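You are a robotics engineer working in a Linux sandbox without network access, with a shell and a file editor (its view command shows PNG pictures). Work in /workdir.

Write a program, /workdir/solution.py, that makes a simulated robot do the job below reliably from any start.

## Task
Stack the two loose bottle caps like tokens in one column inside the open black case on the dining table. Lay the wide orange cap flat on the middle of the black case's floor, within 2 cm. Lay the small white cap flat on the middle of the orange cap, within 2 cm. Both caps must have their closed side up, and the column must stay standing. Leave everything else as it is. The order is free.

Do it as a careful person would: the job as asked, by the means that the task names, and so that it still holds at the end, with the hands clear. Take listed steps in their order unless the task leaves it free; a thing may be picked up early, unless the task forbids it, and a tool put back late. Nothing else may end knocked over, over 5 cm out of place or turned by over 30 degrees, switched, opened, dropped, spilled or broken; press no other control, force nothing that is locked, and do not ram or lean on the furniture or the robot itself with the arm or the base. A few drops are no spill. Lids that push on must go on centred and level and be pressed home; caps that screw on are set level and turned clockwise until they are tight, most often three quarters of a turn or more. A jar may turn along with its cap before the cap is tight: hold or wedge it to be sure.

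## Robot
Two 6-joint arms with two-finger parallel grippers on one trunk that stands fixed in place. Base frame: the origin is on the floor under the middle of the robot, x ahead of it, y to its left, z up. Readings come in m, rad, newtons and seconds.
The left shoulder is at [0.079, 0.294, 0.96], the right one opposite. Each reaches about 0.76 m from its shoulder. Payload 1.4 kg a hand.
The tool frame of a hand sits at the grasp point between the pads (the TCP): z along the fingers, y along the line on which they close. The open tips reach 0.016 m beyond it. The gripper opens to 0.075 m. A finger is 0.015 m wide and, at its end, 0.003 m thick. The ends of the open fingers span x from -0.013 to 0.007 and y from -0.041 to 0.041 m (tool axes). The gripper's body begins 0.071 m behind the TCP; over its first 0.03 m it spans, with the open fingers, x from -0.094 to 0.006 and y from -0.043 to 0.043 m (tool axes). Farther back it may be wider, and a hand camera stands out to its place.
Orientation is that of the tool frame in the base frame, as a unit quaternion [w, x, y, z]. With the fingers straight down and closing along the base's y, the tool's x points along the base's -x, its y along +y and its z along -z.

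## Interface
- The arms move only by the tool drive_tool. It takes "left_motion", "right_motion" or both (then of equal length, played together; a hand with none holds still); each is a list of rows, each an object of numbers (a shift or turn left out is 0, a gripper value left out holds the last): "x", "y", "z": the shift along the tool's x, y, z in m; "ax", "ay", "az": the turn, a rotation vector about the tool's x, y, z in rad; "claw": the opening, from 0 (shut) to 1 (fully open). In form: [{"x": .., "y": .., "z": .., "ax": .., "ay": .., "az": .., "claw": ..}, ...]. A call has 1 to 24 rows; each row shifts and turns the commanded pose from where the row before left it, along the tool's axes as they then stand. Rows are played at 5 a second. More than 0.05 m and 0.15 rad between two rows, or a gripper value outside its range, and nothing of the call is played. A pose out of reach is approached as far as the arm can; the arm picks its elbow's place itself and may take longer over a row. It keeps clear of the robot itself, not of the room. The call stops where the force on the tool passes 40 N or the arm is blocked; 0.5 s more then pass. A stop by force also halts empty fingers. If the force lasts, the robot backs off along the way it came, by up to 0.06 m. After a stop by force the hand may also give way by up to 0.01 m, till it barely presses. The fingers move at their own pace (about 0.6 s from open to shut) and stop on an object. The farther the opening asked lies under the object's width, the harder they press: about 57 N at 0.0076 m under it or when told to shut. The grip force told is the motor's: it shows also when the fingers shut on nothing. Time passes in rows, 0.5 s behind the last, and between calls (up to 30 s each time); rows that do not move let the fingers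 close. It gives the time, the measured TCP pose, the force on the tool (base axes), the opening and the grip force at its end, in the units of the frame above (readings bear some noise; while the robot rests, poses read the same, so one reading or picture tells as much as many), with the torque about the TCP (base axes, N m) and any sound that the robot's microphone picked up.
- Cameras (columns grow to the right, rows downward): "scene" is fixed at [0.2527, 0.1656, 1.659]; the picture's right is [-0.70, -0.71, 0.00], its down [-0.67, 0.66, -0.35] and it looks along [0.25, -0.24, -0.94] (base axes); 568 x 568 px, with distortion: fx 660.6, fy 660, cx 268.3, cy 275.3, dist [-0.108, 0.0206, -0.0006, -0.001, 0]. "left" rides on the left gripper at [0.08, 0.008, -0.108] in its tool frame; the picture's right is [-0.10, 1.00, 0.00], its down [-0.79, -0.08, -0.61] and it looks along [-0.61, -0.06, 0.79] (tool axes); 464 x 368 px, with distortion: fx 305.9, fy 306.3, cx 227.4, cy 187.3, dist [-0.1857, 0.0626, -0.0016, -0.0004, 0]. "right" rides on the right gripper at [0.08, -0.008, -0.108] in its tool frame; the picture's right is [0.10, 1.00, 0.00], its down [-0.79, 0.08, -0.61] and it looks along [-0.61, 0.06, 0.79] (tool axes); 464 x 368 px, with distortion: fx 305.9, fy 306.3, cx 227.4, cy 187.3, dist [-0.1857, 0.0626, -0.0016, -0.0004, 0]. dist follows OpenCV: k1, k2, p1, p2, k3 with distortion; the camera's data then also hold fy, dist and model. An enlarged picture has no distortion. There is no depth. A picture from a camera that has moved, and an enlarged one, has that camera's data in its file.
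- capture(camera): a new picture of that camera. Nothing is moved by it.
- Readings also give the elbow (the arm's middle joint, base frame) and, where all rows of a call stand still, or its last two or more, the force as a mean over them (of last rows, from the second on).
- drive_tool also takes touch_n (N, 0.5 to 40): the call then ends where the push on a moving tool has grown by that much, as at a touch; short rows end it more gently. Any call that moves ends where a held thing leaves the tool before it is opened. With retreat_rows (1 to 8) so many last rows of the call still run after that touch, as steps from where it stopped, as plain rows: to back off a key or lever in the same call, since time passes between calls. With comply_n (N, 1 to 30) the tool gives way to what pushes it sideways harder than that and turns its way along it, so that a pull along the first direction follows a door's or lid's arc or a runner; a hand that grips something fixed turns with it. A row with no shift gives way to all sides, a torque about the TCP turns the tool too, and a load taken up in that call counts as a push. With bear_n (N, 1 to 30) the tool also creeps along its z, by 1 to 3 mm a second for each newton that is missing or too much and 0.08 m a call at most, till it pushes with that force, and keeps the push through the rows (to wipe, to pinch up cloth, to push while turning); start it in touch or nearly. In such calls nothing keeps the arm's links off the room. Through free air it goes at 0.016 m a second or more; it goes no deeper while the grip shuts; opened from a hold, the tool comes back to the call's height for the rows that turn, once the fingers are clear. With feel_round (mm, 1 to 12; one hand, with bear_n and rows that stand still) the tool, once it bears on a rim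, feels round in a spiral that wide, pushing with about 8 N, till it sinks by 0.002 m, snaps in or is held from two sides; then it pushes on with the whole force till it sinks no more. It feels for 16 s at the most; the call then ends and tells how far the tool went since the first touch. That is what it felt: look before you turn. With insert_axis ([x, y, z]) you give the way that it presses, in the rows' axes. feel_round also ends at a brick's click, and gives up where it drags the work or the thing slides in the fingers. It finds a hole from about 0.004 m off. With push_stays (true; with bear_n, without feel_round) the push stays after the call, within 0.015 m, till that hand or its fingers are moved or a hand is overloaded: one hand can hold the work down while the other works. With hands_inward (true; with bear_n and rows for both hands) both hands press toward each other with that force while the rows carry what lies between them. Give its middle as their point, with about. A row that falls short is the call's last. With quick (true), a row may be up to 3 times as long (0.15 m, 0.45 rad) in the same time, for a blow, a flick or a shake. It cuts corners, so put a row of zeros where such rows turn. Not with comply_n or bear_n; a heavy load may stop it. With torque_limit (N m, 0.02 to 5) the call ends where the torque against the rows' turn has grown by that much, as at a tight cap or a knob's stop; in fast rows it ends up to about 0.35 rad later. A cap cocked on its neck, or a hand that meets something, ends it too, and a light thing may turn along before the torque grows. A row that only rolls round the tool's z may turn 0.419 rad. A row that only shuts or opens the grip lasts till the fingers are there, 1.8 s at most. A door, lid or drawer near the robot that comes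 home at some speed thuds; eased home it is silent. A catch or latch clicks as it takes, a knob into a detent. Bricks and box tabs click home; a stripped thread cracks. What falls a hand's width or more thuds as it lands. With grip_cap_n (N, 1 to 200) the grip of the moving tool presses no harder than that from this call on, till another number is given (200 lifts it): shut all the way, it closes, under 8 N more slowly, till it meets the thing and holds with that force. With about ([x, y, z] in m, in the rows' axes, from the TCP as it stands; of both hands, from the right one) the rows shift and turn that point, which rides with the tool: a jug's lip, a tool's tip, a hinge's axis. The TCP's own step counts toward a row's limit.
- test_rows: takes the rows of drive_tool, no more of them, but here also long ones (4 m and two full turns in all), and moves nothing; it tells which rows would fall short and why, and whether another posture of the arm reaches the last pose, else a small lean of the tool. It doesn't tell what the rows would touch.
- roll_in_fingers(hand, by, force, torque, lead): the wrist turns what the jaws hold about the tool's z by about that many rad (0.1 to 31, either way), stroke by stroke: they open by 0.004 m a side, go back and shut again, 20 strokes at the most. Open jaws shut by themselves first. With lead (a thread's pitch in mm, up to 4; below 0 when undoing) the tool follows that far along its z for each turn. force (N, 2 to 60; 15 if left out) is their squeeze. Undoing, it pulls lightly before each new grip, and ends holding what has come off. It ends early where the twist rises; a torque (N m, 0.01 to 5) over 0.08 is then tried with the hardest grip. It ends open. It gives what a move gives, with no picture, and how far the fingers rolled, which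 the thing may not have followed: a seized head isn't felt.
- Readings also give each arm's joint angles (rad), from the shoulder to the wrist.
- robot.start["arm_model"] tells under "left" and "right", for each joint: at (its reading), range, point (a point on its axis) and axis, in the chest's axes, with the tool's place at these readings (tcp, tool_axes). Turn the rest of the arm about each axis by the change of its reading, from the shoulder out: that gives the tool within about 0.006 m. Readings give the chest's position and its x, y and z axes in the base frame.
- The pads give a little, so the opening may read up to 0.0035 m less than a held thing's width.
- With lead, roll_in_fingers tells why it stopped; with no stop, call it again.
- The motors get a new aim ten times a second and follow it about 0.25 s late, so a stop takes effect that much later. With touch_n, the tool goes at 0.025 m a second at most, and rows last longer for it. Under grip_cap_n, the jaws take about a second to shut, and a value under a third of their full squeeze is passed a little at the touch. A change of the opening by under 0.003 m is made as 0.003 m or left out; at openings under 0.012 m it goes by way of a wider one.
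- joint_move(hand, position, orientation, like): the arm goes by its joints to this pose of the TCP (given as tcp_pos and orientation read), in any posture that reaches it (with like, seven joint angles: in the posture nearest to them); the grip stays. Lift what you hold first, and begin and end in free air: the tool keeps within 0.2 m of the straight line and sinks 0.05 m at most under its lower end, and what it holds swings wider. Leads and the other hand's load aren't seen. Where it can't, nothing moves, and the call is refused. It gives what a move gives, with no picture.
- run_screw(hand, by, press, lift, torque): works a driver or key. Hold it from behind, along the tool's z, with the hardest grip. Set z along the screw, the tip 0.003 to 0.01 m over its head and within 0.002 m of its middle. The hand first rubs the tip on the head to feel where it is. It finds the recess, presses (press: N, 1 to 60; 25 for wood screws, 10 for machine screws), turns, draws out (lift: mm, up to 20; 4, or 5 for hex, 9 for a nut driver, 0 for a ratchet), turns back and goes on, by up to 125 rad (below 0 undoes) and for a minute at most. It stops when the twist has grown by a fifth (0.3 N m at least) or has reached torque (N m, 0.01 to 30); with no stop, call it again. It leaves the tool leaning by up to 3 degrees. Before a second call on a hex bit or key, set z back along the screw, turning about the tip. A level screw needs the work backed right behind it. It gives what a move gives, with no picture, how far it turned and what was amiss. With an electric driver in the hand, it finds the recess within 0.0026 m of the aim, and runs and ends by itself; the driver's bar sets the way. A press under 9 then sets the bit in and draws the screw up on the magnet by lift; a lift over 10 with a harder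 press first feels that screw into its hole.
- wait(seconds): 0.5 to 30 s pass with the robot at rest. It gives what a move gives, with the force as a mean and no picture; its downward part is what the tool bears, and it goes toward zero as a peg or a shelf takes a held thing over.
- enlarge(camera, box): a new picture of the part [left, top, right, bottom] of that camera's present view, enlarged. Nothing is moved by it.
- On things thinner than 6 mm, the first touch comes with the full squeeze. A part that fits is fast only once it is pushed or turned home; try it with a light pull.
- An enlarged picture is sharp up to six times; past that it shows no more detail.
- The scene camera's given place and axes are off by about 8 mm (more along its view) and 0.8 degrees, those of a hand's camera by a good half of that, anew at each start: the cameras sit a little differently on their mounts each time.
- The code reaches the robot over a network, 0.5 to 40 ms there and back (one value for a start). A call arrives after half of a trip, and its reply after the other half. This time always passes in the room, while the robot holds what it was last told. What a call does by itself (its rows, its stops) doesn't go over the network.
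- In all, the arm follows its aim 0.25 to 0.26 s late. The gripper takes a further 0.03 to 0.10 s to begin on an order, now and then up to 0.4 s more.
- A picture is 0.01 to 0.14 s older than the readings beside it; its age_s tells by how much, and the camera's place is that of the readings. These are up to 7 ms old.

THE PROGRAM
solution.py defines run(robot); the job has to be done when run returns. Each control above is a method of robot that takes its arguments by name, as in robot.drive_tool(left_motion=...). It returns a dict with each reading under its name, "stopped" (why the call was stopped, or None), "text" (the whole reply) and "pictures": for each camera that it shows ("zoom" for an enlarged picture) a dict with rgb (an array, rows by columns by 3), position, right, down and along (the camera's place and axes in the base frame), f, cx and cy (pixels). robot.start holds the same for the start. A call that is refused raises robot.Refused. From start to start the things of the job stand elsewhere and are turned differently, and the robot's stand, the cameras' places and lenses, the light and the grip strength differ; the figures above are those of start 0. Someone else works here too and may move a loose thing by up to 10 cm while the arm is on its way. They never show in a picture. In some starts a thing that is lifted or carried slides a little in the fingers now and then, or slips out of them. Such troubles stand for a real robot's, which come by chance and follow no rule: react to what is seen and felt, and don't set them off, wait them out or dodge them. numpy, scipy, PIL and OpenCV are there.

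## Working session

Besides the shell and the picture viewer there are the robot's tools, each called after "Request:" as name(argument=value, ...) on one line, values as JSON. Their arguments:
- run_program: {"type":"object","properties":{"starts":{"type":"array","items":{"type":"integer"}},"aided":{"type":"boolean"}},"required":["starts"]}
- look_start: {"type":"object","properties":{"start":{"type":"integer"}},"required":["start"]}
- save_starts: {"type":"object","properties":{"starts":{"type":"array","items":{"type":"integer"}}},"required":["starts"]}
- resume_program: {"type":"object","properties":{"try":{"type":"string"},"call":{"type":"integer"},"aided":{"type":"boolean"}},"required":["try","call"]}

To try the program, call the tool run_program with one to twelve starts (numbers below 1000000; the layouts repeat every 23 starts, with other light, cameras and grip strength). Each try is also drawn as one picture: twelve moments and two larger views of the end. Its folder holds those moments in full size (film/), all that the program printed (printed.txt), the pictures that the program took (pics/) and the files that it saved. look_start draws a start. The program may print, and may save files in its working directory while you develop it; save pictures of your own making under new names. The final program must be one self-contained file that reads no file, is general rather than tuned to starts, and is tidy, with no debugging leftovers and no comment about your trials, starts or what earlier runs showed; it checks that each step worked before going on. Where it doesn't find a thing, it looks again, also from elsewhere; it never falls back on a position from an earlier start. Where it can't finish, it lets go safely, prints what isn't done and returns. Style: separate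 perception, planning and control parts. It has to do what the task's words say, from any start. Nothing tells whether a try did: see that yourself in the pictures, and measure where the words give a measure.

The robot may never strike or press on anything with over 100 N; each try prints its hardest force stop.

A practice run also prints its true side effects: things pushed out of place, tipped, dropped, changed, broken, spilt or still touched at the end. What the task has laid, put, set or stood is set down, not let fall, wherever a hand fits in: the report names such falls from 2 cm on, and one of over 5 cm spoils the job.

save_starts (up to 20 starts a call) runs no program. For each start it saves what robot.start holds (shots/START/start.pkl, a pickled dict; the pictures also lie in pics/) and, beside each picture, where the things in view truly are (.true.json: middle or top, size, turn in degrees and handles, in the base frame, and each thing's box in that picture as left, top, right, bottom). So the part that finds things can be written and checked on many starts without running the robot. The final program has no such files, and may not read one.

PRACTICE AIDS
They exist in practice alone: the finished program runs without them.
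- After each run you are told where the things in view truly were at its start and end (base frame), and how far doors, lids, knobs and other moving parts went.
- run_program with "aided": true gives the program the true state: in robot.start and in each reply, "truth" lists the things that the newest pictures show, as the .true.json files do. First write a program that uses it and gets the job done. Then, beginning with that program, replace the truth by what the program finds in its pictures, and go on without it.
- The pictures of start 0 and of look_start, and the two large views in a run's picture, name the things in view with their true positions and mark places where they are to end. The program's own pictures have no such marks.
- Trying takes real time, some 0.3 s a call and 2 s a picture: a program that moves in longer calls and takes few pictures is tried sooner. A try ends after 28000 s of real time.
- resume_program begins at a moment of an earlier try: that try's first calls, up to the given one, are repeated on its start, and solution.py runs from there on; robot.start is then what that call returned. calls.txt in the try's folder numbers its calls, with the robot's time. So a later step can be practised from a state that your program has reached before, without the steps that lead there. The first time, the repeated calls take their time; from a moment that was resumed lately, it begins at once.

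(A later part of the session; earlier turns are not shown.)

```bash
cd /workdir && cat src/f_ctl.py src/g_job.py dev/harness.py dev/build.sh
```

```text
# =============================================================================
# Control
# =============================================================================

JOINT_PLAY = np.array([4, 11, 7, 6, 4, 4]) * 1e-3       # how far friction lets each joint trail
GRIP_FORCE = 20
FREE_PACE, CARRY_PACE, FINE_PACE = 0.04, 0.025, 0.015   # m a row
STILL = {"x": 0.0}


class Arm:
    """One arm with its gripper and its camera."""

    def __init__(self, robot, side):
        self.robot, self.side, self.reading = robot, side, robot.start
        self.model = ArmModel(robot.start["arm_model"][side], np.array(robot.start["chest position"]))
        self.aim = self.joints          # the commanded posture
        self.trail = np.zeros(6)        # how far each joint lags behind it by friction
        self.mount = None               # the camera in the tool's frame, going by the fingers

    @property
    def joints(self):
        return np.array(self.reading[f"{self.side}_joint angles"])[MOVING_JOINTS]

    @property
    def tool(self):
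        w, x, y, z = self.reading[f"{self.side}_orientation"]
        return Pose(np.array(self.reading[f"{self.side}_tcp_pos"]), Rotation.from_quat([x, y, z, w]).as_matrix())

    @property
    def gap(self):
        return self.reading[f"{self.side}_finger_gap"]

    def drive(self, rows, **options):
        """Plays rows; tells whether all of them were played."""
        self.reading = self.robot.drive_tool(**{f"{self.side}_motion": rows}, **options)
        if self.reading["stopped"] or "out of reach" in self.reading["text"]:
            trace("stop", self.reading["stopped"], self.reading["text"])
            self.aim, self.trail = self.joints, np.zeros(6)
            if self.reading["stopped"]:
                raise Setback(f"the {self.side} arm was stopped: {self.reading['stopped']}")
            return False
        return True

    def command(self, aim, pace):
        """Leads the commanded posture to a new one, easing in and out."""
        aim = np.clip(aim, *self.model.bounds(ELBOW_FOR_AIMS))
        start, end = self.model.forward([self.aim, aim])
        sketch = self.model.arc(start, end, np.linspace(0, 1, 9))
        steps = [a.seeing(b) for a, b in zip(sketch, sketch[1:])]
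        count = int(np.ceil(8 * 1.25 * max(max(np.linalg.norm(step.origin) / pace,
                                               np.linalg.norm(turn_vector(step.axes)) / 0.12) for step in steps)))
        shares = np.arange(1, count) / max(count, 1)
        shares -= 0.25 * np.sin(2 * np.pi * shares) / (2 * np.pi)
        between = self.model.inverse(self.model.arc(start, end, shares), ELBOW_FOR_AIMS)[0] if count > 1 else []
        postures = np.array([self.aim, *between, aim])
        for change in np.diff(postures, axis=0):
            self.trail = np.clip(self.trail + change, -JOINT_PLAY, JOINT_PLAY)
        self.aim, rows = aim, rows_along(self.model.forward(postures))
        return all(self.drive(rows[first:first + 24]) for first in range(0, len(rows), 24))

    def advance(self, change, pace):
        """Turns the joints by so much, taking up their play."""
        moving = np.abs(change) > 0.0012
        return self.command(self.aim + moving * (change + np.sign(change) * JOINT_PLAY - self.trail), pace)

    def move(self, pose, pace=FREE_PACE, tolerance=0.008, tries=2):
        """Brings the tool to a pose, correcting for sag by the readings."""
        (goal,), (miss,), (twist,) = self.model.inverse([pose])
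        if miss > 0.01 or twist > np.radians(16):
            raise Setback(f"the {self.side} arm does not reach far enough")
        for _ in range(tries):
            self.advance(goal - self.joints, pace)
            error = np.linalg.norm(self.tool.origin - pose.origin)
            trace("move", self, pose, goal, twist)
            if error < tolerance + miss:
                return
        if error > 0.025:
            raise Setback(f"the {self.side} arm did not get to where it was sent")

    def set_gap(self, gap):
        self.drive([{"claw": min(gap / FULL_GAP, 1.0)}, STILL, STILL, STILL], grip_cap_n=GRIP_FORCE)

    def capture(self):
        return Picture(self.robot.capture(camera=self.side)["pictures"][self.side])

    def calibrate(self):
        """Measures how the camera sits against the fingers."""
        for _ in range(2):
            self.set_gap(0.0)
            shut = self.capture()
            self.set_gap(FULL_GAP)
            picture = self.capture()
            fingers = find_fingers(picture, shut, self.tool, self.gap)
            trace("fingers", self, picture, fingers)
            if fingers.support > 0.45:
                self.mount = fingers.pose.seeing(picture.pose)
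                return

    def look(self):
        """A picture in whose frame the fingers are just where the readings have them."""
        picture = self.capture()
        if self.mount:
            picture.pose = self.tool.carrying(self.mount)
        hide_fingers(picture, self.tool, self.gap)
        return picture

    def rise(self, z, pace=CARRY_PACE):
        if self.tool.origin[2] < z - 0.005:
            self.move(replace(self.tool, origin=at_height(self.tool.origin, z)), pace)

    def swing(self, bearing, radius=0.29, z=1.0, lean=np.radians(25)):
        """Goes high over the table to a bearing from the shoulder; outward bearings count positive."""
        bearing *= np.sign(self.model.base[1])
        goal = upright(self.model.base, bearing).carrying(Pose(np.array([radius, 0.0, z]), leaning(lean)))
        if np.linalg.norm(goal.origin - self.tool.origin) > 0.025:
            self.rise(TABLE_Z + 0.13)
            self.move(goal, tolerance=0.02)

    def park(self):
        self.swing(0.7)


def rows_along(poses):
    """The rows that lead through poses, with steps that are too long split up."""
    rows = []
    for start, end in zip(poses, poses[1:]):
        step = start.seeing(end)
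        twist = turn_vector(step.axes)
        count = 1 + int(max(np.linalg.norm(step.origin) / 0.049, np.linalg.norm(twist) / 0.148))
        for part in range(count):
            values = np.r_[step.origin @ turn(twist * part / count), twist] / count
            rows.append(dict(zip(("x", "y", "z", "ax", "ay", "az"), map(float, values))))
    return rows


class Handler:
    """Carries out one transfer, steering by the hand's camera."""

    def __init__(self, arm, transfer, places):
        self.arm, self.plan, self.cap, self.places = arm, transfer, transfer.cap, places
        self.site = transfer.take.site      # where the hand works, as its camera sees it
        self.held = None                    # the cap in the tool's frame

    def find(self, picture, shape, expected, spread, tilt):
        fit = locate(picture, shape, expected, spread, tilt)
        trace("find", shape, picture, fit, expected)
        return fit.pose if fit.merit > 0.5 and fit.visible > 0.25 else None

    # ---- Taking ----

    def sight_cap(self, spread, tilt):
        picture, case = self.arm.look(), self.places[CASE]
        if in_case(case, self.plan.take.site.origin):
            hide_near_walls(picture, self.site.carrying(self.plan.take.site.seeing(case)))
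        seen = self.find(picture, self.cap, self.site, spread, tilt)
        if seen is None:
            raise Setback(f"the {self.cap.name} is not where it was")
        self.site = seen

    def take(self):
        arm, grasp = self.arm, pinching(self.plan.lean)
        arm.move(self.site.carrying(looking_out(self.plan.lean)), tolerance=0.015)
        if arm.mount is None:
            arm.calibrate()
        if abs(arm.gap - self.plan.take.gap) > 0.003:
            arm.set_gap(self.plan.take.gap)
        self.sight_cap(0.02, 0.04)
        arm.move(self.site.carrying(grasp.shifted(HOVER)), CARRY_PACE)
        self.sight_cap(0.008, 0.03)
        spare = (arm.gap - 2 * self.cap.radius) / 2
        for _ in range(3):
            if abs(self.site.inward(arm.tool.origin)[1]) < spare - 0.005:
                break
            arm.move(self.site.carrying(grasp.shifted(HOVER)), FINE_PACE, 0.002)
            self.sight_cap(0.004, 0.01)
        for slack in (1.0, 1.0, 1.3, 1.6, 2.0):
            arm.move(self.site.carrying(grasp), FINE_PACE, tries=1)
            self.sight_cap(0.004, 0.01)
            error = self.site.inward(arm.tool.outward(PINCH)) - UP * PINCH_HEIGHT
            trace("grasp", error)
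            if np.all(np.abs(error) < slack * np.array([0.003, 0.004, 0.0025])):
                break
        else:
            raise Setback(f"the fingers did not get round the {self.cap.name}")
        arm.set_gap(0.0)
        seen = arm.tool.seeing(self.site)
        self.held = Pose(seen.origin * [1, 0, 1], leaning(np.arctan2(seen.axes[0, 2], seen.axes[2, 2]) + np.pi).T)
        self.check_hold()

    def check_hold(self):
        if not -0.007 < self.arm.gap - 2 * self.cap.radius < 0.003:
            raise Setback(f"the {self.cap.name} is not in the fingers")

    # ---- Carrying ----

    def look_with_cap(self):
        """A picture with the held cap marked as hiding; notes how that lies in the fingers now."""
        self.check_hold()
        picture, tool = self.arm.look(), self.arm.tool
        fit = locate_held(picture, self.cap, tool.carrying(self.held))
        trace("held", self.cap, picture, fit, tool.carrying(self.held))
        if fit.merit > 0.5:
            self.held = tool.seeing(fit.pose)
        picture.hide(tool.carrying(self.held).outward(self.cap.corners), 3)
        return picture

    def holding_at(self, shift):
        """The tool's pose that holds the cap flat, shifted from the site."""
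        return self.site.carrying(upright(shift)).carrying(self.held.seeing(upright(np.zeros(3))))

    def cap_on_site(self):
        """The held cap's middle and its lowest point's height, in the site's frame."""
        cap = self.site.seeing(self.arm.tool.carrying(self.held))
        return cap.origin[:2], cap.outward(self.cap.corners)[:, 2].min()

    def sight_target(self, landmark, spread, tilt):
        """Corrects the site by a thing that lies there; tells whether that was seen."""
        picture, planned = self.look_with_cap(), self.plan.put.site
        if landmark is not CASE:
            hide_near_walls(picture, self.site.carrying(planned.seeing(self.places[CASE])))
        seen = self.find(picture, landmark, self.site.carrying(planned.seeing(self.places[landmark])), spread, tilt)
        if seen:
            self.site = seen.carrying(self.places[landmark].seeing(planned))
        return seen is not None

    def carry(self):
        arm, plan = self.arm, self.plan
        arm.move(self.holding_at(UP * (plan.height - plan.take.site.origin[2])), FINE_PACE, 0.005)
        self.look_with_cap()
        lift = UP * (plan.height - plan.put.site.origin[2])
        if plan.onto is None:
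            self.site = plan.put.site.shifted(UP * (self.site.origin - plan.take.site.origin)[2])
            arm.move(self.holding_at(lift), CARRY_PACE)
            return
        self.site = plan.put.site
        arm.move(self.holding_at(lift + BEFORE_CASE), CARRY_PACE)
        if not self.sight_target(CASE, 0.02, 0.05):
            raise Setback(f"the {CASE.name} is not where it was")
        arm.move(self.holding_at(lift), CARRY_PACE)
        if not self.sight_target(plan.onto, 0.006, 0.02):
            raise Setback(f"the {plan.onto.name} is not where it was")

    # ---- Putting down ----

    def lower(self, doubt):
        """Sinks in small steps till the cap stands; doubt is how well the site's height is known."""
        arm, step = self.arm, 0.003
        height = wanted = self.cap_on_site()[1]
        poses = [arm.tool.shifted(-self.site.axes[:, 2] * step * count) for count in range(24)]
        postures = arm.model.inverse(poses, ELBOW_FOR_AIMS)[0]
        for change in np.diff(postures, axis=0):
            arm.advance(change, FINE_PACE)
            wanted, height = wanted - step, self.cap_on_site()[1]
            trace("lower", wanted, self.cap_on_site())
            if height < 0.002 - doubt or (height < doubt and height - wanted > 0.005):
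                break
            if height - wanted > 0.016:
                raise Setback(f"the {self.cap.name} met something on its way down")
        ease = round(max(height - wanted - 0.002, 0.0) / step)
        if ease:
            arm.command(arm.aim - ease * change, FINE_PACE)

    def put(self):
        arm, doubt = self.arm, 0.004 if self.plan.onto else 0.012
        for slack in (1.0, 1.4, 2.0):
            middle, lowest = self.cap_on_site()
            slant = self.site.inward(arm.tool.outward(self.held.origin))[2] - lowest
            arm.move(self.holding_at(UP * (0.008 + doubt + slant)), FINE_PACE, tries=1)
            if self.plan.onto is ORANGE:
                self.sight_target(ORANGE, 0.004, 0.01)
            trace("low", self.cap_on_site())
            if np.linalg.norm(self.cap_on_site()[0]) < 0.005 * slack:
                break
        self.check_hold()
        self.lower(doubt)
        self.let_go()

    def let_go(self):
        self.held = None
        self.arm.set_gap(self.arm.gap + 0.014)
        self.arm.rise(TABLE_Z + 0.09, FINE_PACE)

    def put_back(self, site):
        """Returns the held cap to where it was taken."""
        lift = UP * (self.plan.height - self.plan.take.site.origin[2])
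        self.arm.rise(self.plan.height + PINCH_HEIGHT)
        self.site = site
        self.arm.move(self.holding_at(lift), CARRY_PACE)
        self.arm.move(self.holding_at(UP * 0.014), FINE_PACE)
        self.lower(0.006)
        self.let_go()

    def run(self):
        self.take()
        home = self.site
        try:
            self.carry()
            self.put()
        except Setback:
            if self.held and self.arm.gap > self.cap.radius:
                self.put_back(home)
            raise


# =============================================================================
# The job
# =============================================================================

ROUNDS = 12


class Job:
    def __init__(self, robot):
        self.robot = robot
        self.arms = {side: Arm(robot, side) for side in ("left", "right")}
        self.table, self.places, self.failures = None, {}, []

    def look_from_above(self):
        picture = Picture(self.robot.capture(camera="scene")["pictures"]["scene"])
        self.table = TableMap(picture)
        self.places = survey_from_above(self.robot, picture, (CASE, WHITE, ORANGE))
        return len(self.places) == 3

    def survey(self):
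        """Finds the three things, if need be with the arms farther aside or by the hands' cameras."""
        for bearing in (0.7, 1.1):
            for arm in self.arms.values():
                arm.swing(bearing)
            if self.look_from_above():
                return
        for arm in self.arms.values():
            for bearing in (0.0, -0.5, -0.9):
                if len(self.places) < 3:
                    arm.swing(bearing, radius=0.32, z=0.96, lean=np.radians(15))
                    self.places = {**survey_by_hand(arm.look(), self.places), **self.places}
            arm.park()

    def advance(self):
        """Looks at the table and makes the next transfer; tells whether the job is done."""
        self.survey()
        trace("places", self.places)
        for shape in (CASE, ORANGE):
            if shape not in self.places:
                raise Setback(f"the {shape.name} was not found")
        move = next_move(self.places)
        if move is None:
            return True
        cap, onto, aside = move
        if cap not in self.places:
            raise Setback(f"the {cap.name} was not found")
        models = {side: arm.model for side, arm in self.arms.items()}
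        plan = Planner(models, self.table, self.places, cap, self.failures).transfer(onto, aside)
        trace("plan", plan)
        print(f"The {plan.side} hand moves the {cap.name} to the {plan.onto.name if plan.onto else 'bare table'}.")
        try:
            Handler(self.arms[plan.side], plan, self.places).run()
        except Setback:
            self.failures += [(plan.side, plan.take.site), (plan.side, plan.put.site)]
            raise
        return False

    def report(self):
        for cap, onto in ((ORANGE, CASE), (WHITE, ORANGE)):
            distance = offset(self.places, cap, onto)
            if distance < 0.02:
                print(f"The {cap.name} lies {1000 * distance:.0f} mm from the middle of the {onto.name}.")
            else:
                print(f"Not done: the {cap.name} is not on the middle of the {onto.name}.")


def run(robot):
    job = Job(robot)
    for _ in range(ROUNDS):
        try:
            if job.advance():
                break
        except Setback as setback:
            print(f"Setback: {setback}.")
    job.report()


# ---- development only ----
import pickle, sys, time, traceback
np.set_printoptions(precision=1, suppress=True, linewidth=220)
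_log = {'f': None, 'ims': [], 'robot': None, 'rec': []}
def _w(*a): print(f"[{_log['robot'].t:6.1f}]", *a, file=_log['f'], flush=True)
def _snap(label, picture, pose, pts, crop):
    im = (255 * (np.clip(picture.rgb, 0, 255) / 255) ** 0.7).astype(np.uint8)
    cs, _ = cv2.findContours(picture.hidden, cv2.RETR_LIST, cv2.CHAIN_APPROX_NONE); cv2.drawContours(im, cs, -1, (255, 0, 255), 1)
    for p in np.clip(picture.project(pose.outward(pts)), -2000, 2000): cv2.circle(im, (int(p[0] * 8), int(p[1] * 8)), 7, (0, 255, 0), -1, cv2.LINE_AA, 3)
    im = cv2.resize(im, (464, 368), interpolation=cv2.INTER_AREA)
    cv2.putText(im, f"{_log['robot'].t:.0f} " + label, (5, 360), 0, 0.9, (255, 255, 0), 2); _log['ims'].append(im)
def trace(kind, *a):
    if kind in ('zoom', 'find', 'held'):
        shape, picture, fit = a[:3]
        d = a[3].seeing(fit.pose) if len(a) > 3 else fit.pose
        _w(kind, shape.name, f'sup {fit.support:.2f} vis {fit.visible:.2f}', 'd', d.origin * 1000, np.degrees(turn_vector(d.axes)), 'at', fit.pose.origin * 1000, f'tilt {np.degrees(fit.pose.tilt):.1f}')
        _snap(f'{kind} {shape.name[0]} {fit.merit:.2f}', picture, fit.pose, silhouette(picture, shape)(fit.pose)[0][::2], shape is not CASE)
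        _log['rec'].append((kind, shape.name, _log['robot'].t, _log['robot'].npic, picture.pose.origin, picture.pose.axes, np.packbits(picture.hidden), (fit.pose.origin, fit.pose.axes), (a[3].origin, a[3].axes) if len(a) > 3 else None))
    elif kind == 'fingers':
        arm, picture, fit = a; _w(kind, f'{fit.support:.2f}', arm.tool.inward(fit.pose.origin) * 1000)
        _snap(f'fingers {fit.support:.2f}', picture, fit.pose, np.vstack([spread_along(finger(FINGER_OUTLINE, sd, .075), np.ones(5), 20)[0] for sd in (-1, 1)]), False)
    elif kind == 'move':
        arm, pose, goal, twist = a; _w('  move', arm.side, pose.origin * 1000, 'err', (arm.tool.origin - pose.origin) * 1000, f'elbow {goal[2]:.2f} twist {np.degrees(twist):.1f} gap {arm.gap * 1000:.1f}', 'F', arm.reading[arm.side + '_wrist_force'])
    elif kind == 'plan':
        p = a[0]; hd = lambda s: np.degrees(np.arctan2(s.site.axes[1, 0], s.site.axes[0, 0]))
        _w('PLAN', p.cap.name, p.onto and p.onto.name, p.side, f'lean {np.degrees(p.lean):.0f} take {hd(p.take):.0f} ({p.take.cost:.1f}, gap {p.take.gap:.3f}) put {hd(p.put):.0f} ({p.put.cost:.1f}) h {p.height:.3f} cost {p.cost:.1f}', p.put.site.origin * 1000)
    elif kind == 'places': _w('PLACES', {k.name: (v.origin * 1000).round(0).tolist() for k, v in a[0].items()})
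    elif kind == 'stop': _w('STOP', a[0], [l for l in a[1].split('\n') if not l.startswith(('left_', 'right_', 'chest', 't:'))])
    elif kind == 'grasp': _w('grasp err', a[0] * 1000)
    elif kind == 'lower': _w('  lower', f'want {a[0] * 1000:.1f} is {a[1][1] * 1000:.1f}', a[1][0] * 1000, _log['robot'].tr())
    elif kind == 'low': _w('low', a[0][0] * 1000, f'{a[0][1] * 1000:.1f}')
    else: _w(kind, *a)
class _Robot:
    def __init__(s, r): s.r = r; s.start = r.start; s.Refused = r.Refused; s.t = 0.0; s.truth = None; s.npic = 0
    def tr(s): return ''
    def __getattr__(s, name):
        def call(**kw):
            out = getattr(s.r, name)(**kw); s.t = out.get('t', s.t); s.npic += bool(out.get('pictures'))
            odd = [l for l in out['text'].split('\n') if any(k in l.lower() for k in ('sound', 'thud', 'click', 'heard'))]
            if odd: _w('SOUND', odd)
            if 'truth' in out and out.get('pictures'):
                _w('    truth', {t['name'][:3]: (t.get('centre') or t.get('top'), t.get('tilt')) for t in out['truth'] if t['name'][:3] in ('det', 'lot', 'bla')})
            return out
        return call
_run = run
def run(robot):
    _log.update(f=open('out.txt', 'w'), ims=[], rec=[], robot=_Robot(robot))
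    import builtins
    def both(*a, **k):
        builtins.print(*a, **k)
        if 'file' not in k and a and a[0].startswith(('Setback', 'Not', 'The')): builtins.print('>>>', *a, file=_log['f'], flush=True)
    globals()['print'] = both
    try: _run(_log['robot'])
    except Exception: traceback.print_exc(file=_log['f']); raise
    finally:
        ims = _log['ims']; _log['f'].close(); pickle.dump(_log['rec'], open('rec.pkl', 'wb'))
        for k in range(0, len(ims), 30):
            part = [cv2.resize(i, (310, 246), interpolation=cv2.INTER_AREA) for i in ims[k:k + 30]]
            while len(part) % 6: part.append(np.zeros_like(part[0]))
            cv2.imwrite(f'seen{k // 30}.jpg', np.vstack([np.hstack(part[i:i + 6]) for i in range(0, len(part), 6)])[:, :, ::-1])
#!/bin/bash
cd /workdir
if [ "$1" = final ]; then cat src/[a-g]_*.py | grep -v '^ *trace(' > solution.py; else cat src/[a-g]_*.py dev/harness.py > solution.py; fi
python -c "import ast;ast.parse(open('/workdir/solution.py').read())" && wc -l solution.py
```

```bash
cd /workdir && cat runs/011_start104/out.txt | cut -c1-230 | head -230; ls runs/011_start104 runs/011_start104/film
```

```text
[   2.4]   move left [ 281.9  486.7 1000. ] err [-1.1  2.8  5.6] elbow 1.91 twist 0.0 gap 75.0 F [2.2, -0.2, 0.9]
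[   6.7]   move right [ 281.9 -486.9 1000. ] err [-2.   0.2  0.4] elbow 1.91 twist 0.0 gap 75.0 F [3.8, -0.9, 2.0]
[   6.7] zoom black case sup 0.97 vis 1.00 d [607.5  99.  747.5] [  0.   -0.  153.6] at [607.5  99.  747.5] tilt 0.0
[   6.7] zoom white cap sup 0.96 vis 1.00 d [409.5 278.  746.9] [ 0. -0.  0.] at [409.5 278.  746.9] tilt 0.0
[   6.7] zoom orange cap sup 0.96 vis 1.00 d [338.7 205.3 750.2] [ 0. -0.  0.] at [338.7 205.3 750.2] tilt 0.0
[   6.7] PLACES {'black case': [604.0, 96.0, 760.0], 'orange cap': [339.0, 202.0, 760.0], 'white cap': [409.0, 273.0, 760.0]}
[   6.7] PLAN orange cap black case left lean 28 take -49 (0.4, gap 0.075) put -21 (0.4) h 0.820 cost 0.8 [604.1  96.3 764. ]
>>> The left hand moves the orange cap to the black case.
[  12.6]   move left [306.3 239.9 885. ] err [ 1.2 -4.3  2.4] elbow 2.41 twist 0.0 gap 75.0 F [0.0, 0.8, -0.1]
[  20.2] fingers 0.85 [ 5.2 -4.9 -1.8]
[  20.2] find orange cap sup 0.92 vis 1.00 d [-10.5  17.2 -10.6] [0.3 2.7 0. ] at [345.  221.2 749.4] tilt 2.7
[  21.6]   move left [336.6 230.5 813.9] err [0.6 1.3 0.1] elbow 2.45 twist 0.0 gap 75.0 F [0.3, 0.3, 2.8]
[  21.6] find orange cap sup 0.92 vis 1.00 d [3.1 1.2 2.4] [-0.   0.8  0. ] at [348.  219.5 751.6] tilt 3.5
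[  23.1]   move left [345.2 222.7 773.8] err [-4.6  2.3 -2. ] elbow 2.45 twist 0.0 gap 75.0 F [-1.1, -0.8, 1.4]
[  23.1] find orange cap sup 0.81 vis 1.00 d [2.3 0.7 0.7] [-0.1 -0.   0. ] at [350.1 218.2 752.2] tilt 3.5
[  23.1] grasp err [-7.  -2.8 -3. ]
[  24.2]   move left [347.3 221.4 774.3] err [ 5.5 -2.   1.1] elbow 2.44 twist 0.0 gap 75.0 F [-4.6, 1.6, 0.6]
[  24.2] find orange cap sup 0.79 vis 1.00 d [-0.3  0.2  0.4] [-0.1  0.  -0. ] at [350.1 218.6 752.6] tilt 3.5
[  24.2] grasp err [5.4 2.7 1. ]
[  25.0]   move left [347.3 221.7 774.7] err [-2.3  1.5  0.6] elbow 2.44 twist 0.0 gap 75.0 F [3.9, -1.7, -2.8]
[  25.0] find orange cap sup 0.86 vis 1.00 d [-0.9  0.9 -0.1] [-0.  0. -0.] at [350.2 219.8 752.6] tilt 3.5
[  25.0] grasp err [-1.7 -1.7  0.5]
[  30.3]   move left [347.4 222.9 834.9] err [ 2.6 -0.7  0.4] elbow 2.35 twist 0.0 gap 44.1 F [-0.5, -0.2, -3.4]
[  30.3] held orange cap sup 1.00 vis 0.68 d [-0.  -0.2  0. ] [ 0.2  0.5 -0. ] at [355.1 216.2 812.8] tilt 4.0
[  33.4]   move left [548.5 117.3 841.9] err [1.2 0.8 0.3] elbow 1.34 twist 0.0 gap 44.1 F [-8.1, 3.2, -0.2]
[  33.4] held orange cap sup 1.00 vis 0.67 d [-0.6  0.1  0.3] [ 0.  -2.7 -0. ] at [557.9 114.9 820.6] tilt 2.6
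[  33.4] find black case sup 0.87 vis 0.74 d [ -1.3 -19.8 -10.2] [-0.9 -2.9 -2.3] at [614.1 113.4 749.8] tilt 3.1
[  36.5]   move left [348.4 221.9 834.9] err [ 2.6 -0.8  0.9] elbow 2.31 twist 0.0 gap 44.1 F [6.0, -1.5, -1.2]
[  38.1]   move left [346.7 224.1 789. ] err [-2.8 -0.1 -1.9] elbow 2.39 twist 0.0 gap 44.1 F [0.5, 0.2, 3.0]
[  38.8]   lower want 8.7 is 7.5 [-2.3 -2.6] 
[  39.5]   lower want 5.7 is 4.8 [-2.2 -2.7] 
[  40.2]   lower want 2.7 is 2.0 [-3.1 -3.3] 
[  40.9]   lower want -0.3 is 0.9 [-3.  -3.3] 
[  41.6]   lower want -3.3 is 0.6 [-2.3 -2.8] 
[  42.4]   lower want -6.3 is 0.6 [-1.9 -3. ] 
[  46.5]   move left [342.8 224.6 850. ] err [-0.3 -0.6 -5.9] elbow 2.29 twist 0.0 gap 58.2 F [0.2, 1.1, -3.2]
>>> Setback: the left arm does not reach far enough.
[  47.7]   move left [342.5 224.  890. ] err [-2.6 -0.5 -1.7] elbow 2.18 twist 0.0 gap 58.2 F [-1.7, 0.7, -2.0]
[  51.6]   move left [ 281.9  486.7 1000. ] err [ 1.2 -1.7  2. ] elbow 1.91 twist 0.0 gap 58.2 F [2.9, 0.2, 0.2]
[  51.6] zoom black case sup 0.96 vis 1.00 d [607.5  99.  747.5] [  0.   -0.  153.6] at [607.5  99.  747.5] tilt 0.0
[  51.6] zoom white cap sup 0.96 vis 1.00 d [409.5 278.  746.9] [ 0. -0.  0.] at [409.5 278.  746.9] tilt 0.0
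[  51.6] zoom orange cap sup 0.97 vis 1.00 d [336.4 203.7 750.9] [ 0. -0.  0.] at [336.4 203.7 750.9] tilt 0.0
[  51.6] PLACES {'black case': [604.0, 96.0, 760.0], 'orange cap': [337.0, 201.0, 760.0], 'white cap': [409.0, 273.0, 760.0]}
[  51.6] PLAN orange cap black case left lean 34 take 10 (0.9, gap 0.075) put 24 (2.2) h 0.820 cost 3.1 [604.1  96.2 764. ]
>>> The left hand moves the orange cap to the black case.
[  56.3]   move left [287.3 191.8 885. ] err [0.4 0.3 2.9] elbow 2.42 twist 0.0 gap 58.2 F [-1.1, 3.1, 0.4]
[  57.8] find orange cap sup 0.99 vis 1.00 d [14.4 29.1 -6.8] [ 1.9  1.7 -0. ] at [345.5 231.9 753.2] tilt 2.6
[  59.4]   move left [331.6 227.3 816.9] err [2.5 3.2 0.7] elbow 2.57 twist 0.0 gap 75.0 F [0.5, -0.8, 4.1]
[  59.4] find orange cap sup 0.90 vis 1.00 d [ 0.6 -6.1 -1.8] [ 1.4  0.8 -0. ] at [347.1 226.1 751.1] tilt 4.2
[  60.4]   move left [334.4 220.1 814.9] err [-1.2  0.  -0.9] elbow 2.53 twist 0.0 gap 75.0 F [-1.9, 3.2, 0.9]
[  60.4] find orange cap sup 0.90 vis 1.00 d [-0.8 -0.5  1.8] [0.2 0.1 0. ] at [346.5 225.3 752.9] tilt 4.3
[  61.8]   move left [341.4 223.1 774.4] err [-0.8  0.4  0.8] elbow 2.56 twist 0.0 gap 75.0 F [-1.2, -0.9, 3.1]
[  61.8] find orange cap sup 0.90 vis 1.00 d [ 2.  -1.5 -0.1] [0.3 0.1 0. ] at [348.7 224.2 752.7] tilt 4.6
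[  61.8] grasp err [-2.8  2.3  0.7]
[  67.1]   move left [344.1 217.9 833.5] err [ 2.3 -3.2  1.8] elbow 2.45 twist 0.0 gap 44.1 F [1.8, 0.9, -3.1]
[  67.1] held orange cap sup 1.00 vis 0.67 d [-0.2 -0.2 -0.2] [0. 0. 0.] at [354.6 217.1 814.2] tilt 4.0
[  70.5]   move left [550.   71.9 840.8] err [-0.2  1.  -1.7] elbow 1.07 twist 0.0 gap 44.1 F [-1.5, 1.7, -0.4]
[  70.5] held orange cap sup 1.00 vis 0.68 d [-0.6  0.1  0.2] [0.  0.1 0. ] at [557.7  76.4 818.5] tilt 0.4
[  70.5] find black case sup 1.00 vis 0.72 d [  1.  -25.5  -5.2] [-2.1 -4.1 -1.5] at [614.6 119.5 754.8] tilt 4.6
[  72.0]   move left [610.3 111.  835.2] err [-2.7  1.8 -2.4] elbow 0.50 twist 1.1 gap 44.1 F [-1.5, -0.1, 0.8]
[  72.0] held orange cap sup 1.00 vis 0.68 d [ 0.1  0.  -0.1] [-0.1  0.1  0. ] at [614.8 117.6 812.1] tilt 4.7
[  72.0] find black case sup 0.36 vis 0.44 d [ -2.3  -5.1 -19.2] [ 0.7 -0.1  3. ] at [618.1 124.3 735.6] tilt 4.4
[  75.8]   move left [344.7 218.1 833.4] err [-7.6  5.1 -3.7] elbow 2.45 twist 0.0 gap 44.1 F [-2.3, 1.8, -1.4]
[  76.5]   move left [344.7 218.1 833.4] err [-2.5  1.8 -3.1] elbow 2.45 twist 0.0 gap 44.1 F [-3.6, 2.5, -1.0]
[  77.8]   move left [342.  220.7 787.5] err [-0.9 -0.4 -0.2] elbow 2.54 twist 0.0 gap 44.1 F [0.2, 0.5, 2.0]
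[  78.5]   lower want 10.6 is 10.4 [-1.4 -0.8] 
[  79.3]   lower want 7.6 is 7.8 [-0.6 -0.6] 
[  80.0]   lower want 4.6 is 4.8 [-0.9 -1.1] 
[  80.7]   lower want 1.6 is 2.7 [-0.6 -1. ] 
[  81.4]   lower want -1.4 is 2.1 [ 0.1 -1. ] 
[  82.2]   lower want -4.4 is 0.7 [ 2.3 -1.6] 
[  86.1]   move left [343.2 220.4 850. ] err [ 0.3 -0.6 -3.4] elbow 2.43 twist 0.0 gap 58.2 F [0.4, 0.5, -2.5]
>>> Setback: the black case is not where it was.
[  87.2]   move left [343.5 219.8 890. ] err [-1.8 -0.3  0.2] elbow 2.32 twist 0.0 gap 58.2 F [0.7, 1.1, -2.0]
[  89.8]   move left [ 281.9  486.7 1000. ] err [1.7 1.7 3.8] elbow 1.91 twist 0.0 gap 58.2 F [-1.8, -2.1, -3.0]
[  89.8] zoom black case sup 0.96 vis 1.00 d [607.4  98.9 747.7] [  0.   -0.  153.6] at [607.4  98.9 747.7] tilt 0.0
[  89.8] zoom white cap sup 0.96 vis 1.00 d [409.5 278.1 746.8] [ 0. -0.  0.] at [409.5 278.1 746.8] tilt 0.0
[  89.8] zoom orange cap sup 0.99 vis 1.00 d [338.4 203.1 750.8] [ 0. -0.  0.] at [338.4 203.1 750.8] tilt 0.0
[  89.8] PLACES {'black case': [604.0, 96.0, 760.0], 'orange cap': [339.0, 200.0, 760.0], 'white cap': [409.0, 273.0, 760.0]}
[  89.8] PLAN orange cap black case left lean 34 take -80 (2.8, gap 0.075) put -66 (3.4) h 0.820 cost 6.2 [604.   96.2 764. ]
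>>> The left hand moves the orange cap to the black case.
[  96.7]   move left [329.6 249.3 885. ] err [-0.   0.7 -2.2] elbow 2.20 twist 0.0 gap 58.2 F [-1.8, 0.7, 1.3]
[  98.2] find orange cap sup 0.96 vis 1.00 d [-14.9   6.   -6.9] [-1.4  1.7 -0. ] at [341.8 215.8 753.1] tilt 2.2
[  99.6]   move left [340.7 230.4 816.7] err [3.1 0.7 1.4] elbow 2.31 twist 0.0 gap 75.0 F [-0.6, -0.2, 2.3]
[  99.6] find orange cap sup 0.90 vis 1.00 d [1.8 4.  0.7] [-0.5  0.3  0. ] at [346.1 214.8 753.6] tilt 2.8
[ 101.0]   move left [345.8 220.5 775. ] err [-1.9 -1.3 -0.2] elbow 2.33 twist 0.0 gap 75.0 F [-1.8, 0.4, 1.7]
[ 101.0] find orange cap sup 0.79 vis 1.00 d [0.4 1.3 0.5] [-0.1  0.2  0. ] at [347.4 214.6 754. ] tilt 3.0
[ 101.0] grasp err [ 0.5 -3.3 -0.7]
[ 106.1]   move left [349.6 217.9 834.1] err [0.6 1.  3.5] elbow 2.24 twist 0.0 gap 44.1 F [-1.8, -0.1, -2.1]
[ 106.1] held orange cap sup 1.00 vis 0.68 d [-0.5 -0.2  0.4] [0.1 0.6 0. ] at [350.4 214.1 817.9] tilt 3.0
[ 109.2]   move left [581.1 147.  839.5] err [ 0.3  0.5 -4.7] elbow 1.08 twist 0.0 gap 44.1 F [-9.1, 1.4, -0.7]
[ 109.2] held orange cap sup 0.98 vis 0.68 d [-0.4  0.1 -0.1] [0.1 0.4 0. ] at [583.4 142.6 815.3] tilt 0.7
[ 109.2] find black case sup 0.95 vis 0.62 d [ -3.1 -13.4 -10.1] [-0.5 -2.5 -1.9] at [612.8 106.9 749.9] tilt 2.6
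[ 112.5]   move left [349.8 217.5 833.6] err [ 3.7 -1.8  1.2] elbow 2.24 twist 0.0 gap 44.1 F [4.5, -1.6, -1.4]
[ 114.1]   move left [347.9 218.9 787.7] err [-2.4  2.  -3.6] elbow 2.31 twist 0.0 gap 44.1 F [-0.9, 0.6, 2.9]
[ 114.8]   lower want 7.1 is 7.2 [-2.7 -1.7] 
[ 115.5]   lower want 4.1 is 4.4 [-2.4 -0.9] 
[ 116.2]   lower want 1.1 is 0.9 [-2.2 -1.1] 
[ 117.0]   lower want -1.9 is 0.6 [-2.1 -1.1] 
[ 117.7]   lower want -4.9 is 0.5 [-1.6 -1.5] 
[ 121.8]   move left [344.2 221.2 850. ] err [ 4.1 -0.4 -2. ] elbow 2.22 twist 0.0 gap 58.2 F [1.3, 0.0, -0.8]
>>> Setback: the left arm does not reach far enough.
[ 123.0]   move left [348.3 220.8 890. ] err [-1.8 -0.2  0.5] elbow 2.11 twist 0.0 gap 58.2 F [-1.2, -0.5, -1.5]
[ 127.9]   move left [ 281.9  486.7 1000. ] err [-2.1 -1.8  2.5] elbow 1.91 twist 0.0 gap 58.2 F [-2.5, -3.8, -3.7]
[ 127.9] zoom black case sup 0.97 vis 1.00 d [607.5  98.9 747.7] [  0.   -0.  153.6] at [607.5  98.9 747.7] tilt 0.0
[ 127.9] zoom white cap sup 0.96 vis 1.00 d [409.5 278.  747.1] [ 0. -0.  0.] at [409.5 278.  747.1] tilt 0.0
[ 127.9] zoom orange cap sup 0.96 vis 1.00 d [335.6 203.2 750.9] [ 0. -0.  0.] at [335.6 203.2 750.9] tilt 0.0
[ 127.9] PLACES {'black case': [604.0, 96.0, 760.0], 'orange cap': [336.0, 200.0, 760.0], 'white cap': [409.0, 273.0, 760.0]}
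[ 127.9] PLAN orange cap black case right lean 46 take 61 (0.0, gap 0.075) put 36 (3.7) h 0.820 cost 7.7 [604.1  96.2 764. ]
>>> The right hand moves the orange cap to the black case.
[ 137.1]   move right [311.7 156.4 885. ] err [-0.6  4.6 -1.8] elbow 1.19 twist 0.0 gap 75.0 F [2.3, 2.2, 0.6]
[ 144.5] fingers 0.90 [ 0.1 -4.1  1.2]
[ 144.5] find orange cap sup 0.97 vis 1.00 d [39.7 13.4 16.9] [-1.3 -2.5  0. ] at [343.2 241.5 776.9] tilt 2.8
[ 146.2]   move right [332.1 224.1 837.8] err [ 4.8 -2.1  3.3] elbow 1.44 twist 0.0 gap 74.8 F [0.1, 0.3, 2.2]
[ 146.2] find orange cap sup 0.96 vis 1.00 d [-4.7  3.9  1.7] [ 0. -1.  0.] at [337.5 239.2 778.4] tilt 3.7
[ 147.6]   move right [332.7 231.5 797.6] err [-3.7 -1.3 -2.9] elbow 1.45 twist 0.0 gap 74.5 F [-1.1, -5.8, 2.4]
[ 147.6] find orange cap sup 0.96 vis 1.00 d [-4.5  0.4  0.7] [ 0.4 -0.  -0. ] at [334.9 235.4 778.8] tilt 3.6
[ 147.6] grasp err [ 1.4  2.4 -3.4]
[ 148.5]   move right [330.3 227.6 798. ] err [ 1.   2.9 -2.5] elbow 1.48 twist 0.0 gap 74.8 F [0.8, 4.9, -1.9]
[ 148.5] find orange cap sup 0.89 vis 1.00 d [ 0.  -3.   1.2] [ 0.2  0.  -0. ] at [337.5 233.9 780. ] tilt 3.5
[ 148.5] grasp err [ 2.9  3.7 -3.9]
[ 149.3]   move right [333.  226.1 799.3] err [ 0.6 -1.5 -3.2] elbow 1.48 twist 0.0 gap 74.8 F [1.3, 3.5, -2.9]
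[ 149.3] find orange cap sup 0.90 vis 1.00 d [-0.5  0.1  0.2] [ 0.1 -0.   0. ] at [337.2 233.5 780.2] tilt 3.5
[ 149.3] grasp err [-0.7 -1.3 -3.4]
[ 150.1]   move right [332.7 225.7 799.5] err [-1.6  0.9  0.3] elbow 1.49 twist 0.0 gap 74.8 F [4.2, 8.5, -2.8]
[ 150.1] find orange cap sup 0.97 vis 1.00 d [0.9 2.9 0.9] [ 0.1  0.1 -0. ] at [335.1 235.7 781.2] tilt 3.4
[ 150.1] grasp err [-0.9 -1.1 -0.6]
[ 155.7]   move right [328.  224.1 859.4] err [-0.2  0.8  0.7] elbow 1.45 twist 0.0 gap 44.1 F [0.7, 0.3, -2.4]
[ 155.7] held orange cap sup 0.94 vis 0.69 d [-0.3  0.1 -1. ] [ 0.2 -0.1 -0. ] at [332.6 233.4 840.8] tilt 3.4
[ 159.9]   move right [556.7  61.6 839.9] err [ 0.6 -1.8  2.2] elbow 1.19 twist 0.0 gap 43.9 F [-5.2, -3.7, 0.7]
[ 159.9] held orange cap sup 1.00 vis 0.75 d [-1.1 -0.  -3.6] [ 0.1  1.3 -0. ] at [563.5  64.6 818.7] tilt 0.8
[ 159.9] find black case sup 0.97 vis 0.80 d [ -0.5 -31.5  20.3] [-3.4  2.5 -2. ] at [618.5 124.2 780.3] tilt 4.2
[ 161.6]   move right [606.4 117.  862.8] err [ -3.5  -4.9 -12. ] elbow 0.50 twist 0.7 gap 43.9 F [-11.3, -9.5, 0.5]
[ 162.3]   move right [606.4 117.  862.8] err [-10.7  -8.7 -29.6] elbow 0.50 twist 0.7 gap 43.9 F [-11.2, -9.2, -1.0]
[ 166.0]   move right [328.3 224.7 863.9] err [0.9 5.5 2.7] elbow 1.47 twist 0.0 gap 43.9 F [4.1, 6.0, -1.7]
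[ 167.7]   move right [329.9 226.9 817.9] err [-1.1 -2.6 -2.5] elbow 1.50 twist 0.0 gap 43.9 F [-2.6, -3.0, 2.3]
[ 168.5]   lower want 8.5 is 11.8 [-1.7 -0.7] 
[ 169.2]   lower want 5.5 is 8.9 [-1.8 -0.8] 
[ 169.9]   lower want 2.5 is 6.4 [-1.9 -0.5] 
[ 170.6]   lower want -0.5 is -0.1 [-3.3 -0.4] 
[ 171.3]   lower want -3.5 is -0.6 [-2.1 -0.4] 
[ 172.1]   lower want -6.5 is -1.3 [-0.4 -0.4] 
[ 176.2]   move right [330.8 227.2 850. ] err [ 2.2  1.7 -3.1] elbow 1.48 twist 0.0 gap 57.8 F [0.1, 0.0, -2.4]
>>> Setback: the right arm did not get to where it was sent.
[ 177.4]   move right [333.  228.9 890. ] err [-0.3 -0.6 -0.3] elbow 1.39 twist 0.0 gap 57.8 F [0.3, 0.3, -1.8]
[ 185.5]   move right [ 281.9 -486.9 1000. ] err [-0.2  0.5  0.8] elbow 1.91 twist 0.0 gap 57.8 F [-1.1, 2.2, -0.8]
[ 185.5] zoom black case sup 0.97 vis 1.00 d [607.4  98.8 748. ] [  0.   -0.  153.6] at [607.4  98.8 748. ] tilt 0.0
[ 185.5] zoom white cap sup 0.96 vis 1.00 d [409.5 278.1 746.9] [ 0. -0.  0.] at [409.5 278.1 746.9] tilt 0.0
[ 185.5] zoom orange cap sup 0.96 vis 1.00 d [334.4 206.4 750. ] [ 0. -0. -0.] at [334.4 206.4 750. ] tilt 0.0
[ 185.5] PLACES {'black case': [604.0, 96.0, 760.0], 'orange cap': [335.0, 203.0, 760.0], 'white cap': [409.0, 273.0, 760.0]}
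[ 185.5] PLAN orange cap black case left lean 28 take 41 (3.3, gap 0.075) put -36 (4.4) h 0.820 cost 7.7 [604.   96.2 764. ]
>>> The left hand moves the orange cap to the black case.
[ 190.5]   move left [296.6 170.5 885. ] err [ 2.2 -2.3 -3.7] elbow 2.22 twist 0.0 gap 58.2 F [0.1, 0.6, 1.0]
[ 192.0] find orange cap sup 1.00 vis 1.00 d [27.3 18.7 -0.7] [2.3 0.6 0. ] at [343.2 235.  759.3] tilt 2.4
[ 193.6]   move left [333.5 223.3 823.2] err [1.6 0.2 2.8] elbow 2.33 twist 0.0 gap 75.0 F [-0.5, -1.8, 2.4]
[ 193.6] find orange cap sup 0.97 vis 1.00 d [-3.7 -3.  -3.8] [1.5 0.5 0. ] at [342.2 230.4 755.4] tilt 4.0
[ 195.2]   move left [339.2 225.9 777.3] err [-0.5  0.6 -1.3] elbow 2.35 twist 0.0 gap 75.0 F [-1.1, -0.2, 2.5]
[ 195.2] find orange cap sup 0.89 vis 1.00 d [ 0.1 -4.1  0.4] [ 0.5 -0.1  0. ] at [345.  227.4 755.5] tilt 4.4
[ 195.2] grasp err [-0.1  4.8 -1.8]
[ 195.9]   move left [342.1 222.8 777.4] err [-1.7 -1.  -1.2] elbow 2.33 twist 0.0 gap 75.0 F [-0.8, 2.5, 0.4]
[ 195.9] find orange cap sup 0.92 vis 1.00 d [-1.2 -0.6  1.2] [ 0.3 -0.   0. ] at [344.6 226.1 756.7] tilt 4.7
[ 195.9] grasp err [-0.8  1.  -2.5]
[ 201.0]   move left [344.4 217.4 836.2] err [0.7 0.2 2.2] elbow 2.22 twist 0.0 gap 44.1 F [-0.6, 0.6, -2.5]
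[ 201.0] held orange cap sup 0.96 vis 0.65 d [-0.2  0.   0.5] [0.1 0.2 0. ] at [349.1 223.  819.2] tilt 4.6
[ 204.5]   move left [557.7 129.2 839.2] err [2.7 2.9 0.2] elbow 1.27 twist 0.0 gap 44.1 F [-9.4, 1.7, -0.1]
[ 204.5] held orange cap sup 1.00 vis 0.65 d [ 0.5 -0.1 -0.6] [ 0.2 -0.1 -0. ] at [566.8 127.7 819.8] tilt 1.3
[ 204.5] find black case sup 0.87 vis 0.56 d [ -2.3 -20.5 -11.5] [-0.2 -2.7 -2.1] at [615.2 113.5 748.5] tilt 2.7
[ 205.9]   move left [612.6 116.2 828.5] err [-2.4  1.7 -4.7] elbow 0.50 twist 0.6 gap 44.1 F [-1.7, 0.3, -0.5]
[ 205.9] held orange cap sup 1.00 vis 0.68 d [-0.6 -0.  -1.9] [0.1 2.8 0. ] at [614.6 114.1 801.8] tilt 5.6
[ 205.9] find black case sup 0.88 vis 0.40 d [ 18.    4.3 -18.9] [ 1.1 -3.8  0.7] at [596.5 118.8 730.4] tilt 6.6
[ 207.7]   move left [594.5 122.2 769.1] err [ 9.1 -1.5 13.9] elbow 0.85 twist 0.0 gap 44.1 F [9.2, -3.8, 0.6]
[ 207.7] low [7.4 4.1] 27.0
[ 208.9]   move left [594.5 122.2 769.3] err [ 5.9 -3.3 10.2] elbow 0.85 twist 0.0 gap 44.1 F [-11.1, 2.7, 6.3]
[ 208.9] low [5.9 0.8] 23.5
[ 209.6]   lower want 20.5 is 23.2 [6.9 0.4] 
[ 210.3]   lower want 17.5 is 23.2 [7.  0.4] 
[ 211.2]   lower want 14.5 is 22.8 [8.6 1.2] 
[ 211.9]   lower want 11.5 is 22.7 [9.3 1.3] 
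[ 212.6]   lower want 8.5 is 22.4 [11.3  1.7] 
[ 213.3]   lower want 5.5 is 22.4 [12.4  2.2] 
[ 214.6]   move left [605.6 116.4 833.5] err [-18.7   6.  -44.9] elbow 0.73 twist 0.0 gap 44.1 F [-2.5, 1.3, -1.8]
[ 215.8]   move left [605.6 116.4 833.5] err [ 4.7 -1.4  2.5] elbow 0.73 twist 0.0 gap 44.1 F [13.6, -3.5, -0.1]
[ 219.3]   move left [343.8 217.  837.9] err [-1.1 -1.7  3.6] elbow 2.24 twist 0.0 gap 44.1 F [3.9, -1.3, -0.4]
[ 220.8]   move left [340.8 219.4 792. ] err [-1.7  2.4 -1.5] elbow 2.33 twist 0.0 gap 44.1 F [0.0, -1.2, 1.4]
[ 221.6]   lower want 9.2 is 8.3 [1.3 3.4] 
[ 222.3]   lower want 6.2 is 5.7 [0.9 3.3] 
[ 223.0]   lower want 3.2 is 2.1 [0.4 4.2] 
[ 223.7]   lower want 0.2 is 1.9 [0.6 4.3] 
[ 224.4]   lower want -2.8 is 1.8 [1.  4.2] 
[ 225.2]   lower want -5.8 is 1.2 [1.3 3.9] 
[ 229.3]   move left [338.6 223.7 850. ] err [-0.3  0.8 -4. ] elbow 2.25 twist 0.0 gap 58.0 F [0.1, 0.3, -2.5]
>>> Setback: the orange cap met something on its way down.
[ 230.5]   move left [338.3 224.5 890. ] err [ 0.8  1.3 -1.6] elbow 2.14 twist 0.0 gap 58.0 F [-1.8, -0.7, -2.6]
[ 233.0]   move left [ 281.9  486.7 1000. ] err [ 1.3 -2.2  0.9] elbow 1.91 twist 0.0 gap 58.0 F [-1.7, -1.7, -4.1]
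[ 233.0] zoom black case sup 0.98 vis 1.00 d [612.   97.9 746.9] [  0.   -0.  153.6] at [612.   97.9 746.9] tilt 0.0
[ 233.0] zoom white cap sup 0.96 vis 1.00 d [409.5 278.  746.9] [ 0. -0.  0.] at [409.5 278.  746.9] tilt 0.0
[ 233.0] zoom orange cap sup 0.96 vis 1.00 d [332.8 209.3 750.2] [ 0. -0.  0.] at [332.8 209.3 750.2] tilt 0.0
[ 233.0] PLACES {'black case': [608.0, 95.0, 760.0], 'orange cap': [333.0, 206.0, 760.0], 'white cap': [409.0, 273.0, 760.0]}
[ 233.0] PLAN orange cap black case left lean 31 take -49 (5.5, gap 0.075) put -5 (4.3) h 0.820 cost 9.8 [608.3  95.  764. ]
>>> The left hand moves the orange cap to the black case.
[ 239.1]   move left [300.2 243.7 885. ] err [ 1.3 -0.9  1.1] elbow 2.43 twist 0.0 gap 58.0 F [4.0, 0.6, 0.6]
[ 240.6] find orange cap sup 0.99 vis 1.00 d [-11.   16.6 -10. ] [-0.1  2.8 -0. ] at [338.3 225.2 750. ] tilt 2.8
[ 242.0]   move left [330.  235.1 814.3] err [-1.4 -1.7  1.1] elbow 2.51 twist 0.0 gap 75.0 F [1.4, 0.2, 1.4]
[ 242.0] find orange cap sup 0.93 vis 1.00 d [3.4 1.5 1.9] [-0.4  1.3  0. ] at [341.7 223.6 751.8] tilt 4.1
[ 243.4]   move left [338.9 227.1 773.7] err [0.2 1.5 0.8] elbow 2.51 twist 0.0 gap 75.0 F [-2.4, 1.0, 1.4]
[ 243.4] find orange cap sup 0.79 vis 1.00 d [2.7 0.7 0.4] [ 0.3  0.1 -0. ] at [344. 222. 752.] tilt 4.2
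[ 243.4] grasp err [-3.8  0.5  0.4]
[ 244.2]   move left [341.1 225.4 773.9] err [-0.   0.3 -0.8] elbow 2.50 twist 0.0 gap 75.0 F [-5.1, 1.3, 1.7]
[ 244.2] find orange cap sup 0.88 vis 1.00 d [-0.4  0.7  0.4] [0.1 0.1 0. ] at [344.3 222.6 752.3] tilt 4.2
[ 244.2] grasp err [ 0.1 -0.4 -1.2]
[ 249.7]   move left [345.2 221.9 832.9] err [0.3 0.2 2.2] elbow 2.39 twist 0.0 gap 44.1 F [3.8, -1.4, -0.9]
[ 249.7] held orange cap sup 1.00 vis 0.71 d [-1.5 -0.1  0.3] [-0.1  0.9  0. ] at [346.6 220.5 814.8] tilt 4.8
[ 253.1]   move left [555.  100.3 840.1] err [-0.5  3.2 -4. ] elbow 1.33 twist 0.0 gap 44.1 F [-9.1, 4.3, -0.6]
[ 253.1] held orange cap sup 0.98 vis 0.69 d [-1.9 -0.   0.3] [-0.   2.4 -0. ] at [556.  103.4 816.3] tilt 3.0
[ 253.1] find black case sup 0.91 vis 0.68 d [ -2.4 -23.3 -11.6] [-2.2 -3.4 -1. ] at [620.9 114.8 748.4] tilt 4.0
[ 254.6]   move left [621.2 110.3 828.1] err [1.7 0.6 3.1] elbow 0.79 twist 0.0 gap 44.1 F [-9.2, 2.3, -0.6]
[ 254.6] held orange cap sup 0.98 vis 0.68 d [-0.4  0.   0.2] [-0.   0.2 -0. ] at [624.2 111.6 811.6] tilt 3.9
[ 254.6] find black case sup 1.00 vis 0.38 d [ 5.3  0.2 -1.5] [-0.4 -1.6 -0.5] at [616.  117.1 747.2] tilt 5.6
[ 256.5]   move left [616.  114.6 783.4] err [-1.3  1.1 -4.7] elbow 0.89 twist 0.0 gap 44.1 F [-11.8, 5.1, 2.7]
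[ 256.5] low [-1.   0.7] 7.7
[ 257.2]   lower want 4.7 is 7.8 [-0.8  1.1] 
[ 257.9]   lower want 1.7 is 7.8 [0.5 1. ] 
[ 258.6]   lower want -1.3 is 7.6 [1.8 0.7] 
[ 259.4]   lower want -4.3 is 7.8 [ 3.5 -0.2] 
[ 260.1]   lower want -7.3 is 7.7 [ 4.6 -0.4] 
[ 260.8]   lower want -10.3 is 7.6 [ 5.8 -0.1] 
[ 262.1]   move left [620.9 114.2 833.5] err [ -5.1   2.1 -20.6] elbow 0.82 twist 0.0 gap 44.1 F [-0.1, -0.4, -2.1]
[ 262.8]   move left [620.9 114.2 833.5] err [ 0.2  0.  -1.5] elbow 0.82 twist 0.0 gap 44.1 F [-4.3, 1.8, -1.1]
[ 266.6]   move left [346.9 220.1 831.8] err [-1.6 -0.2  0.2] elbow 2.44 twist 0.0 gap 44.1 F [6.0, -0.7, -1.2]
[ 268.1]   move left [344.6 222.5 785.9] err [-4.3  0.2 -1.4] elbow 2.52 twist 0.0 gap 44.1 F [-3.1, -0.2, 2.5]
runs/011_start104:
calls.txt
film
film.png
out.txt
pics
printed.txt
rec.pkl
seen0.jpg
seen1.jpg
seen2.jpg
seen3.jpg
solution.py

runs/011_start104/film:
00_0s.png
01_18s.png
02_42s.png
03_76s.png
04_97s.png
05_128s.png
06_153s.png
07_186s.png
08_233s.png
09_297s.png
10_350s.png
11_394s.png
```

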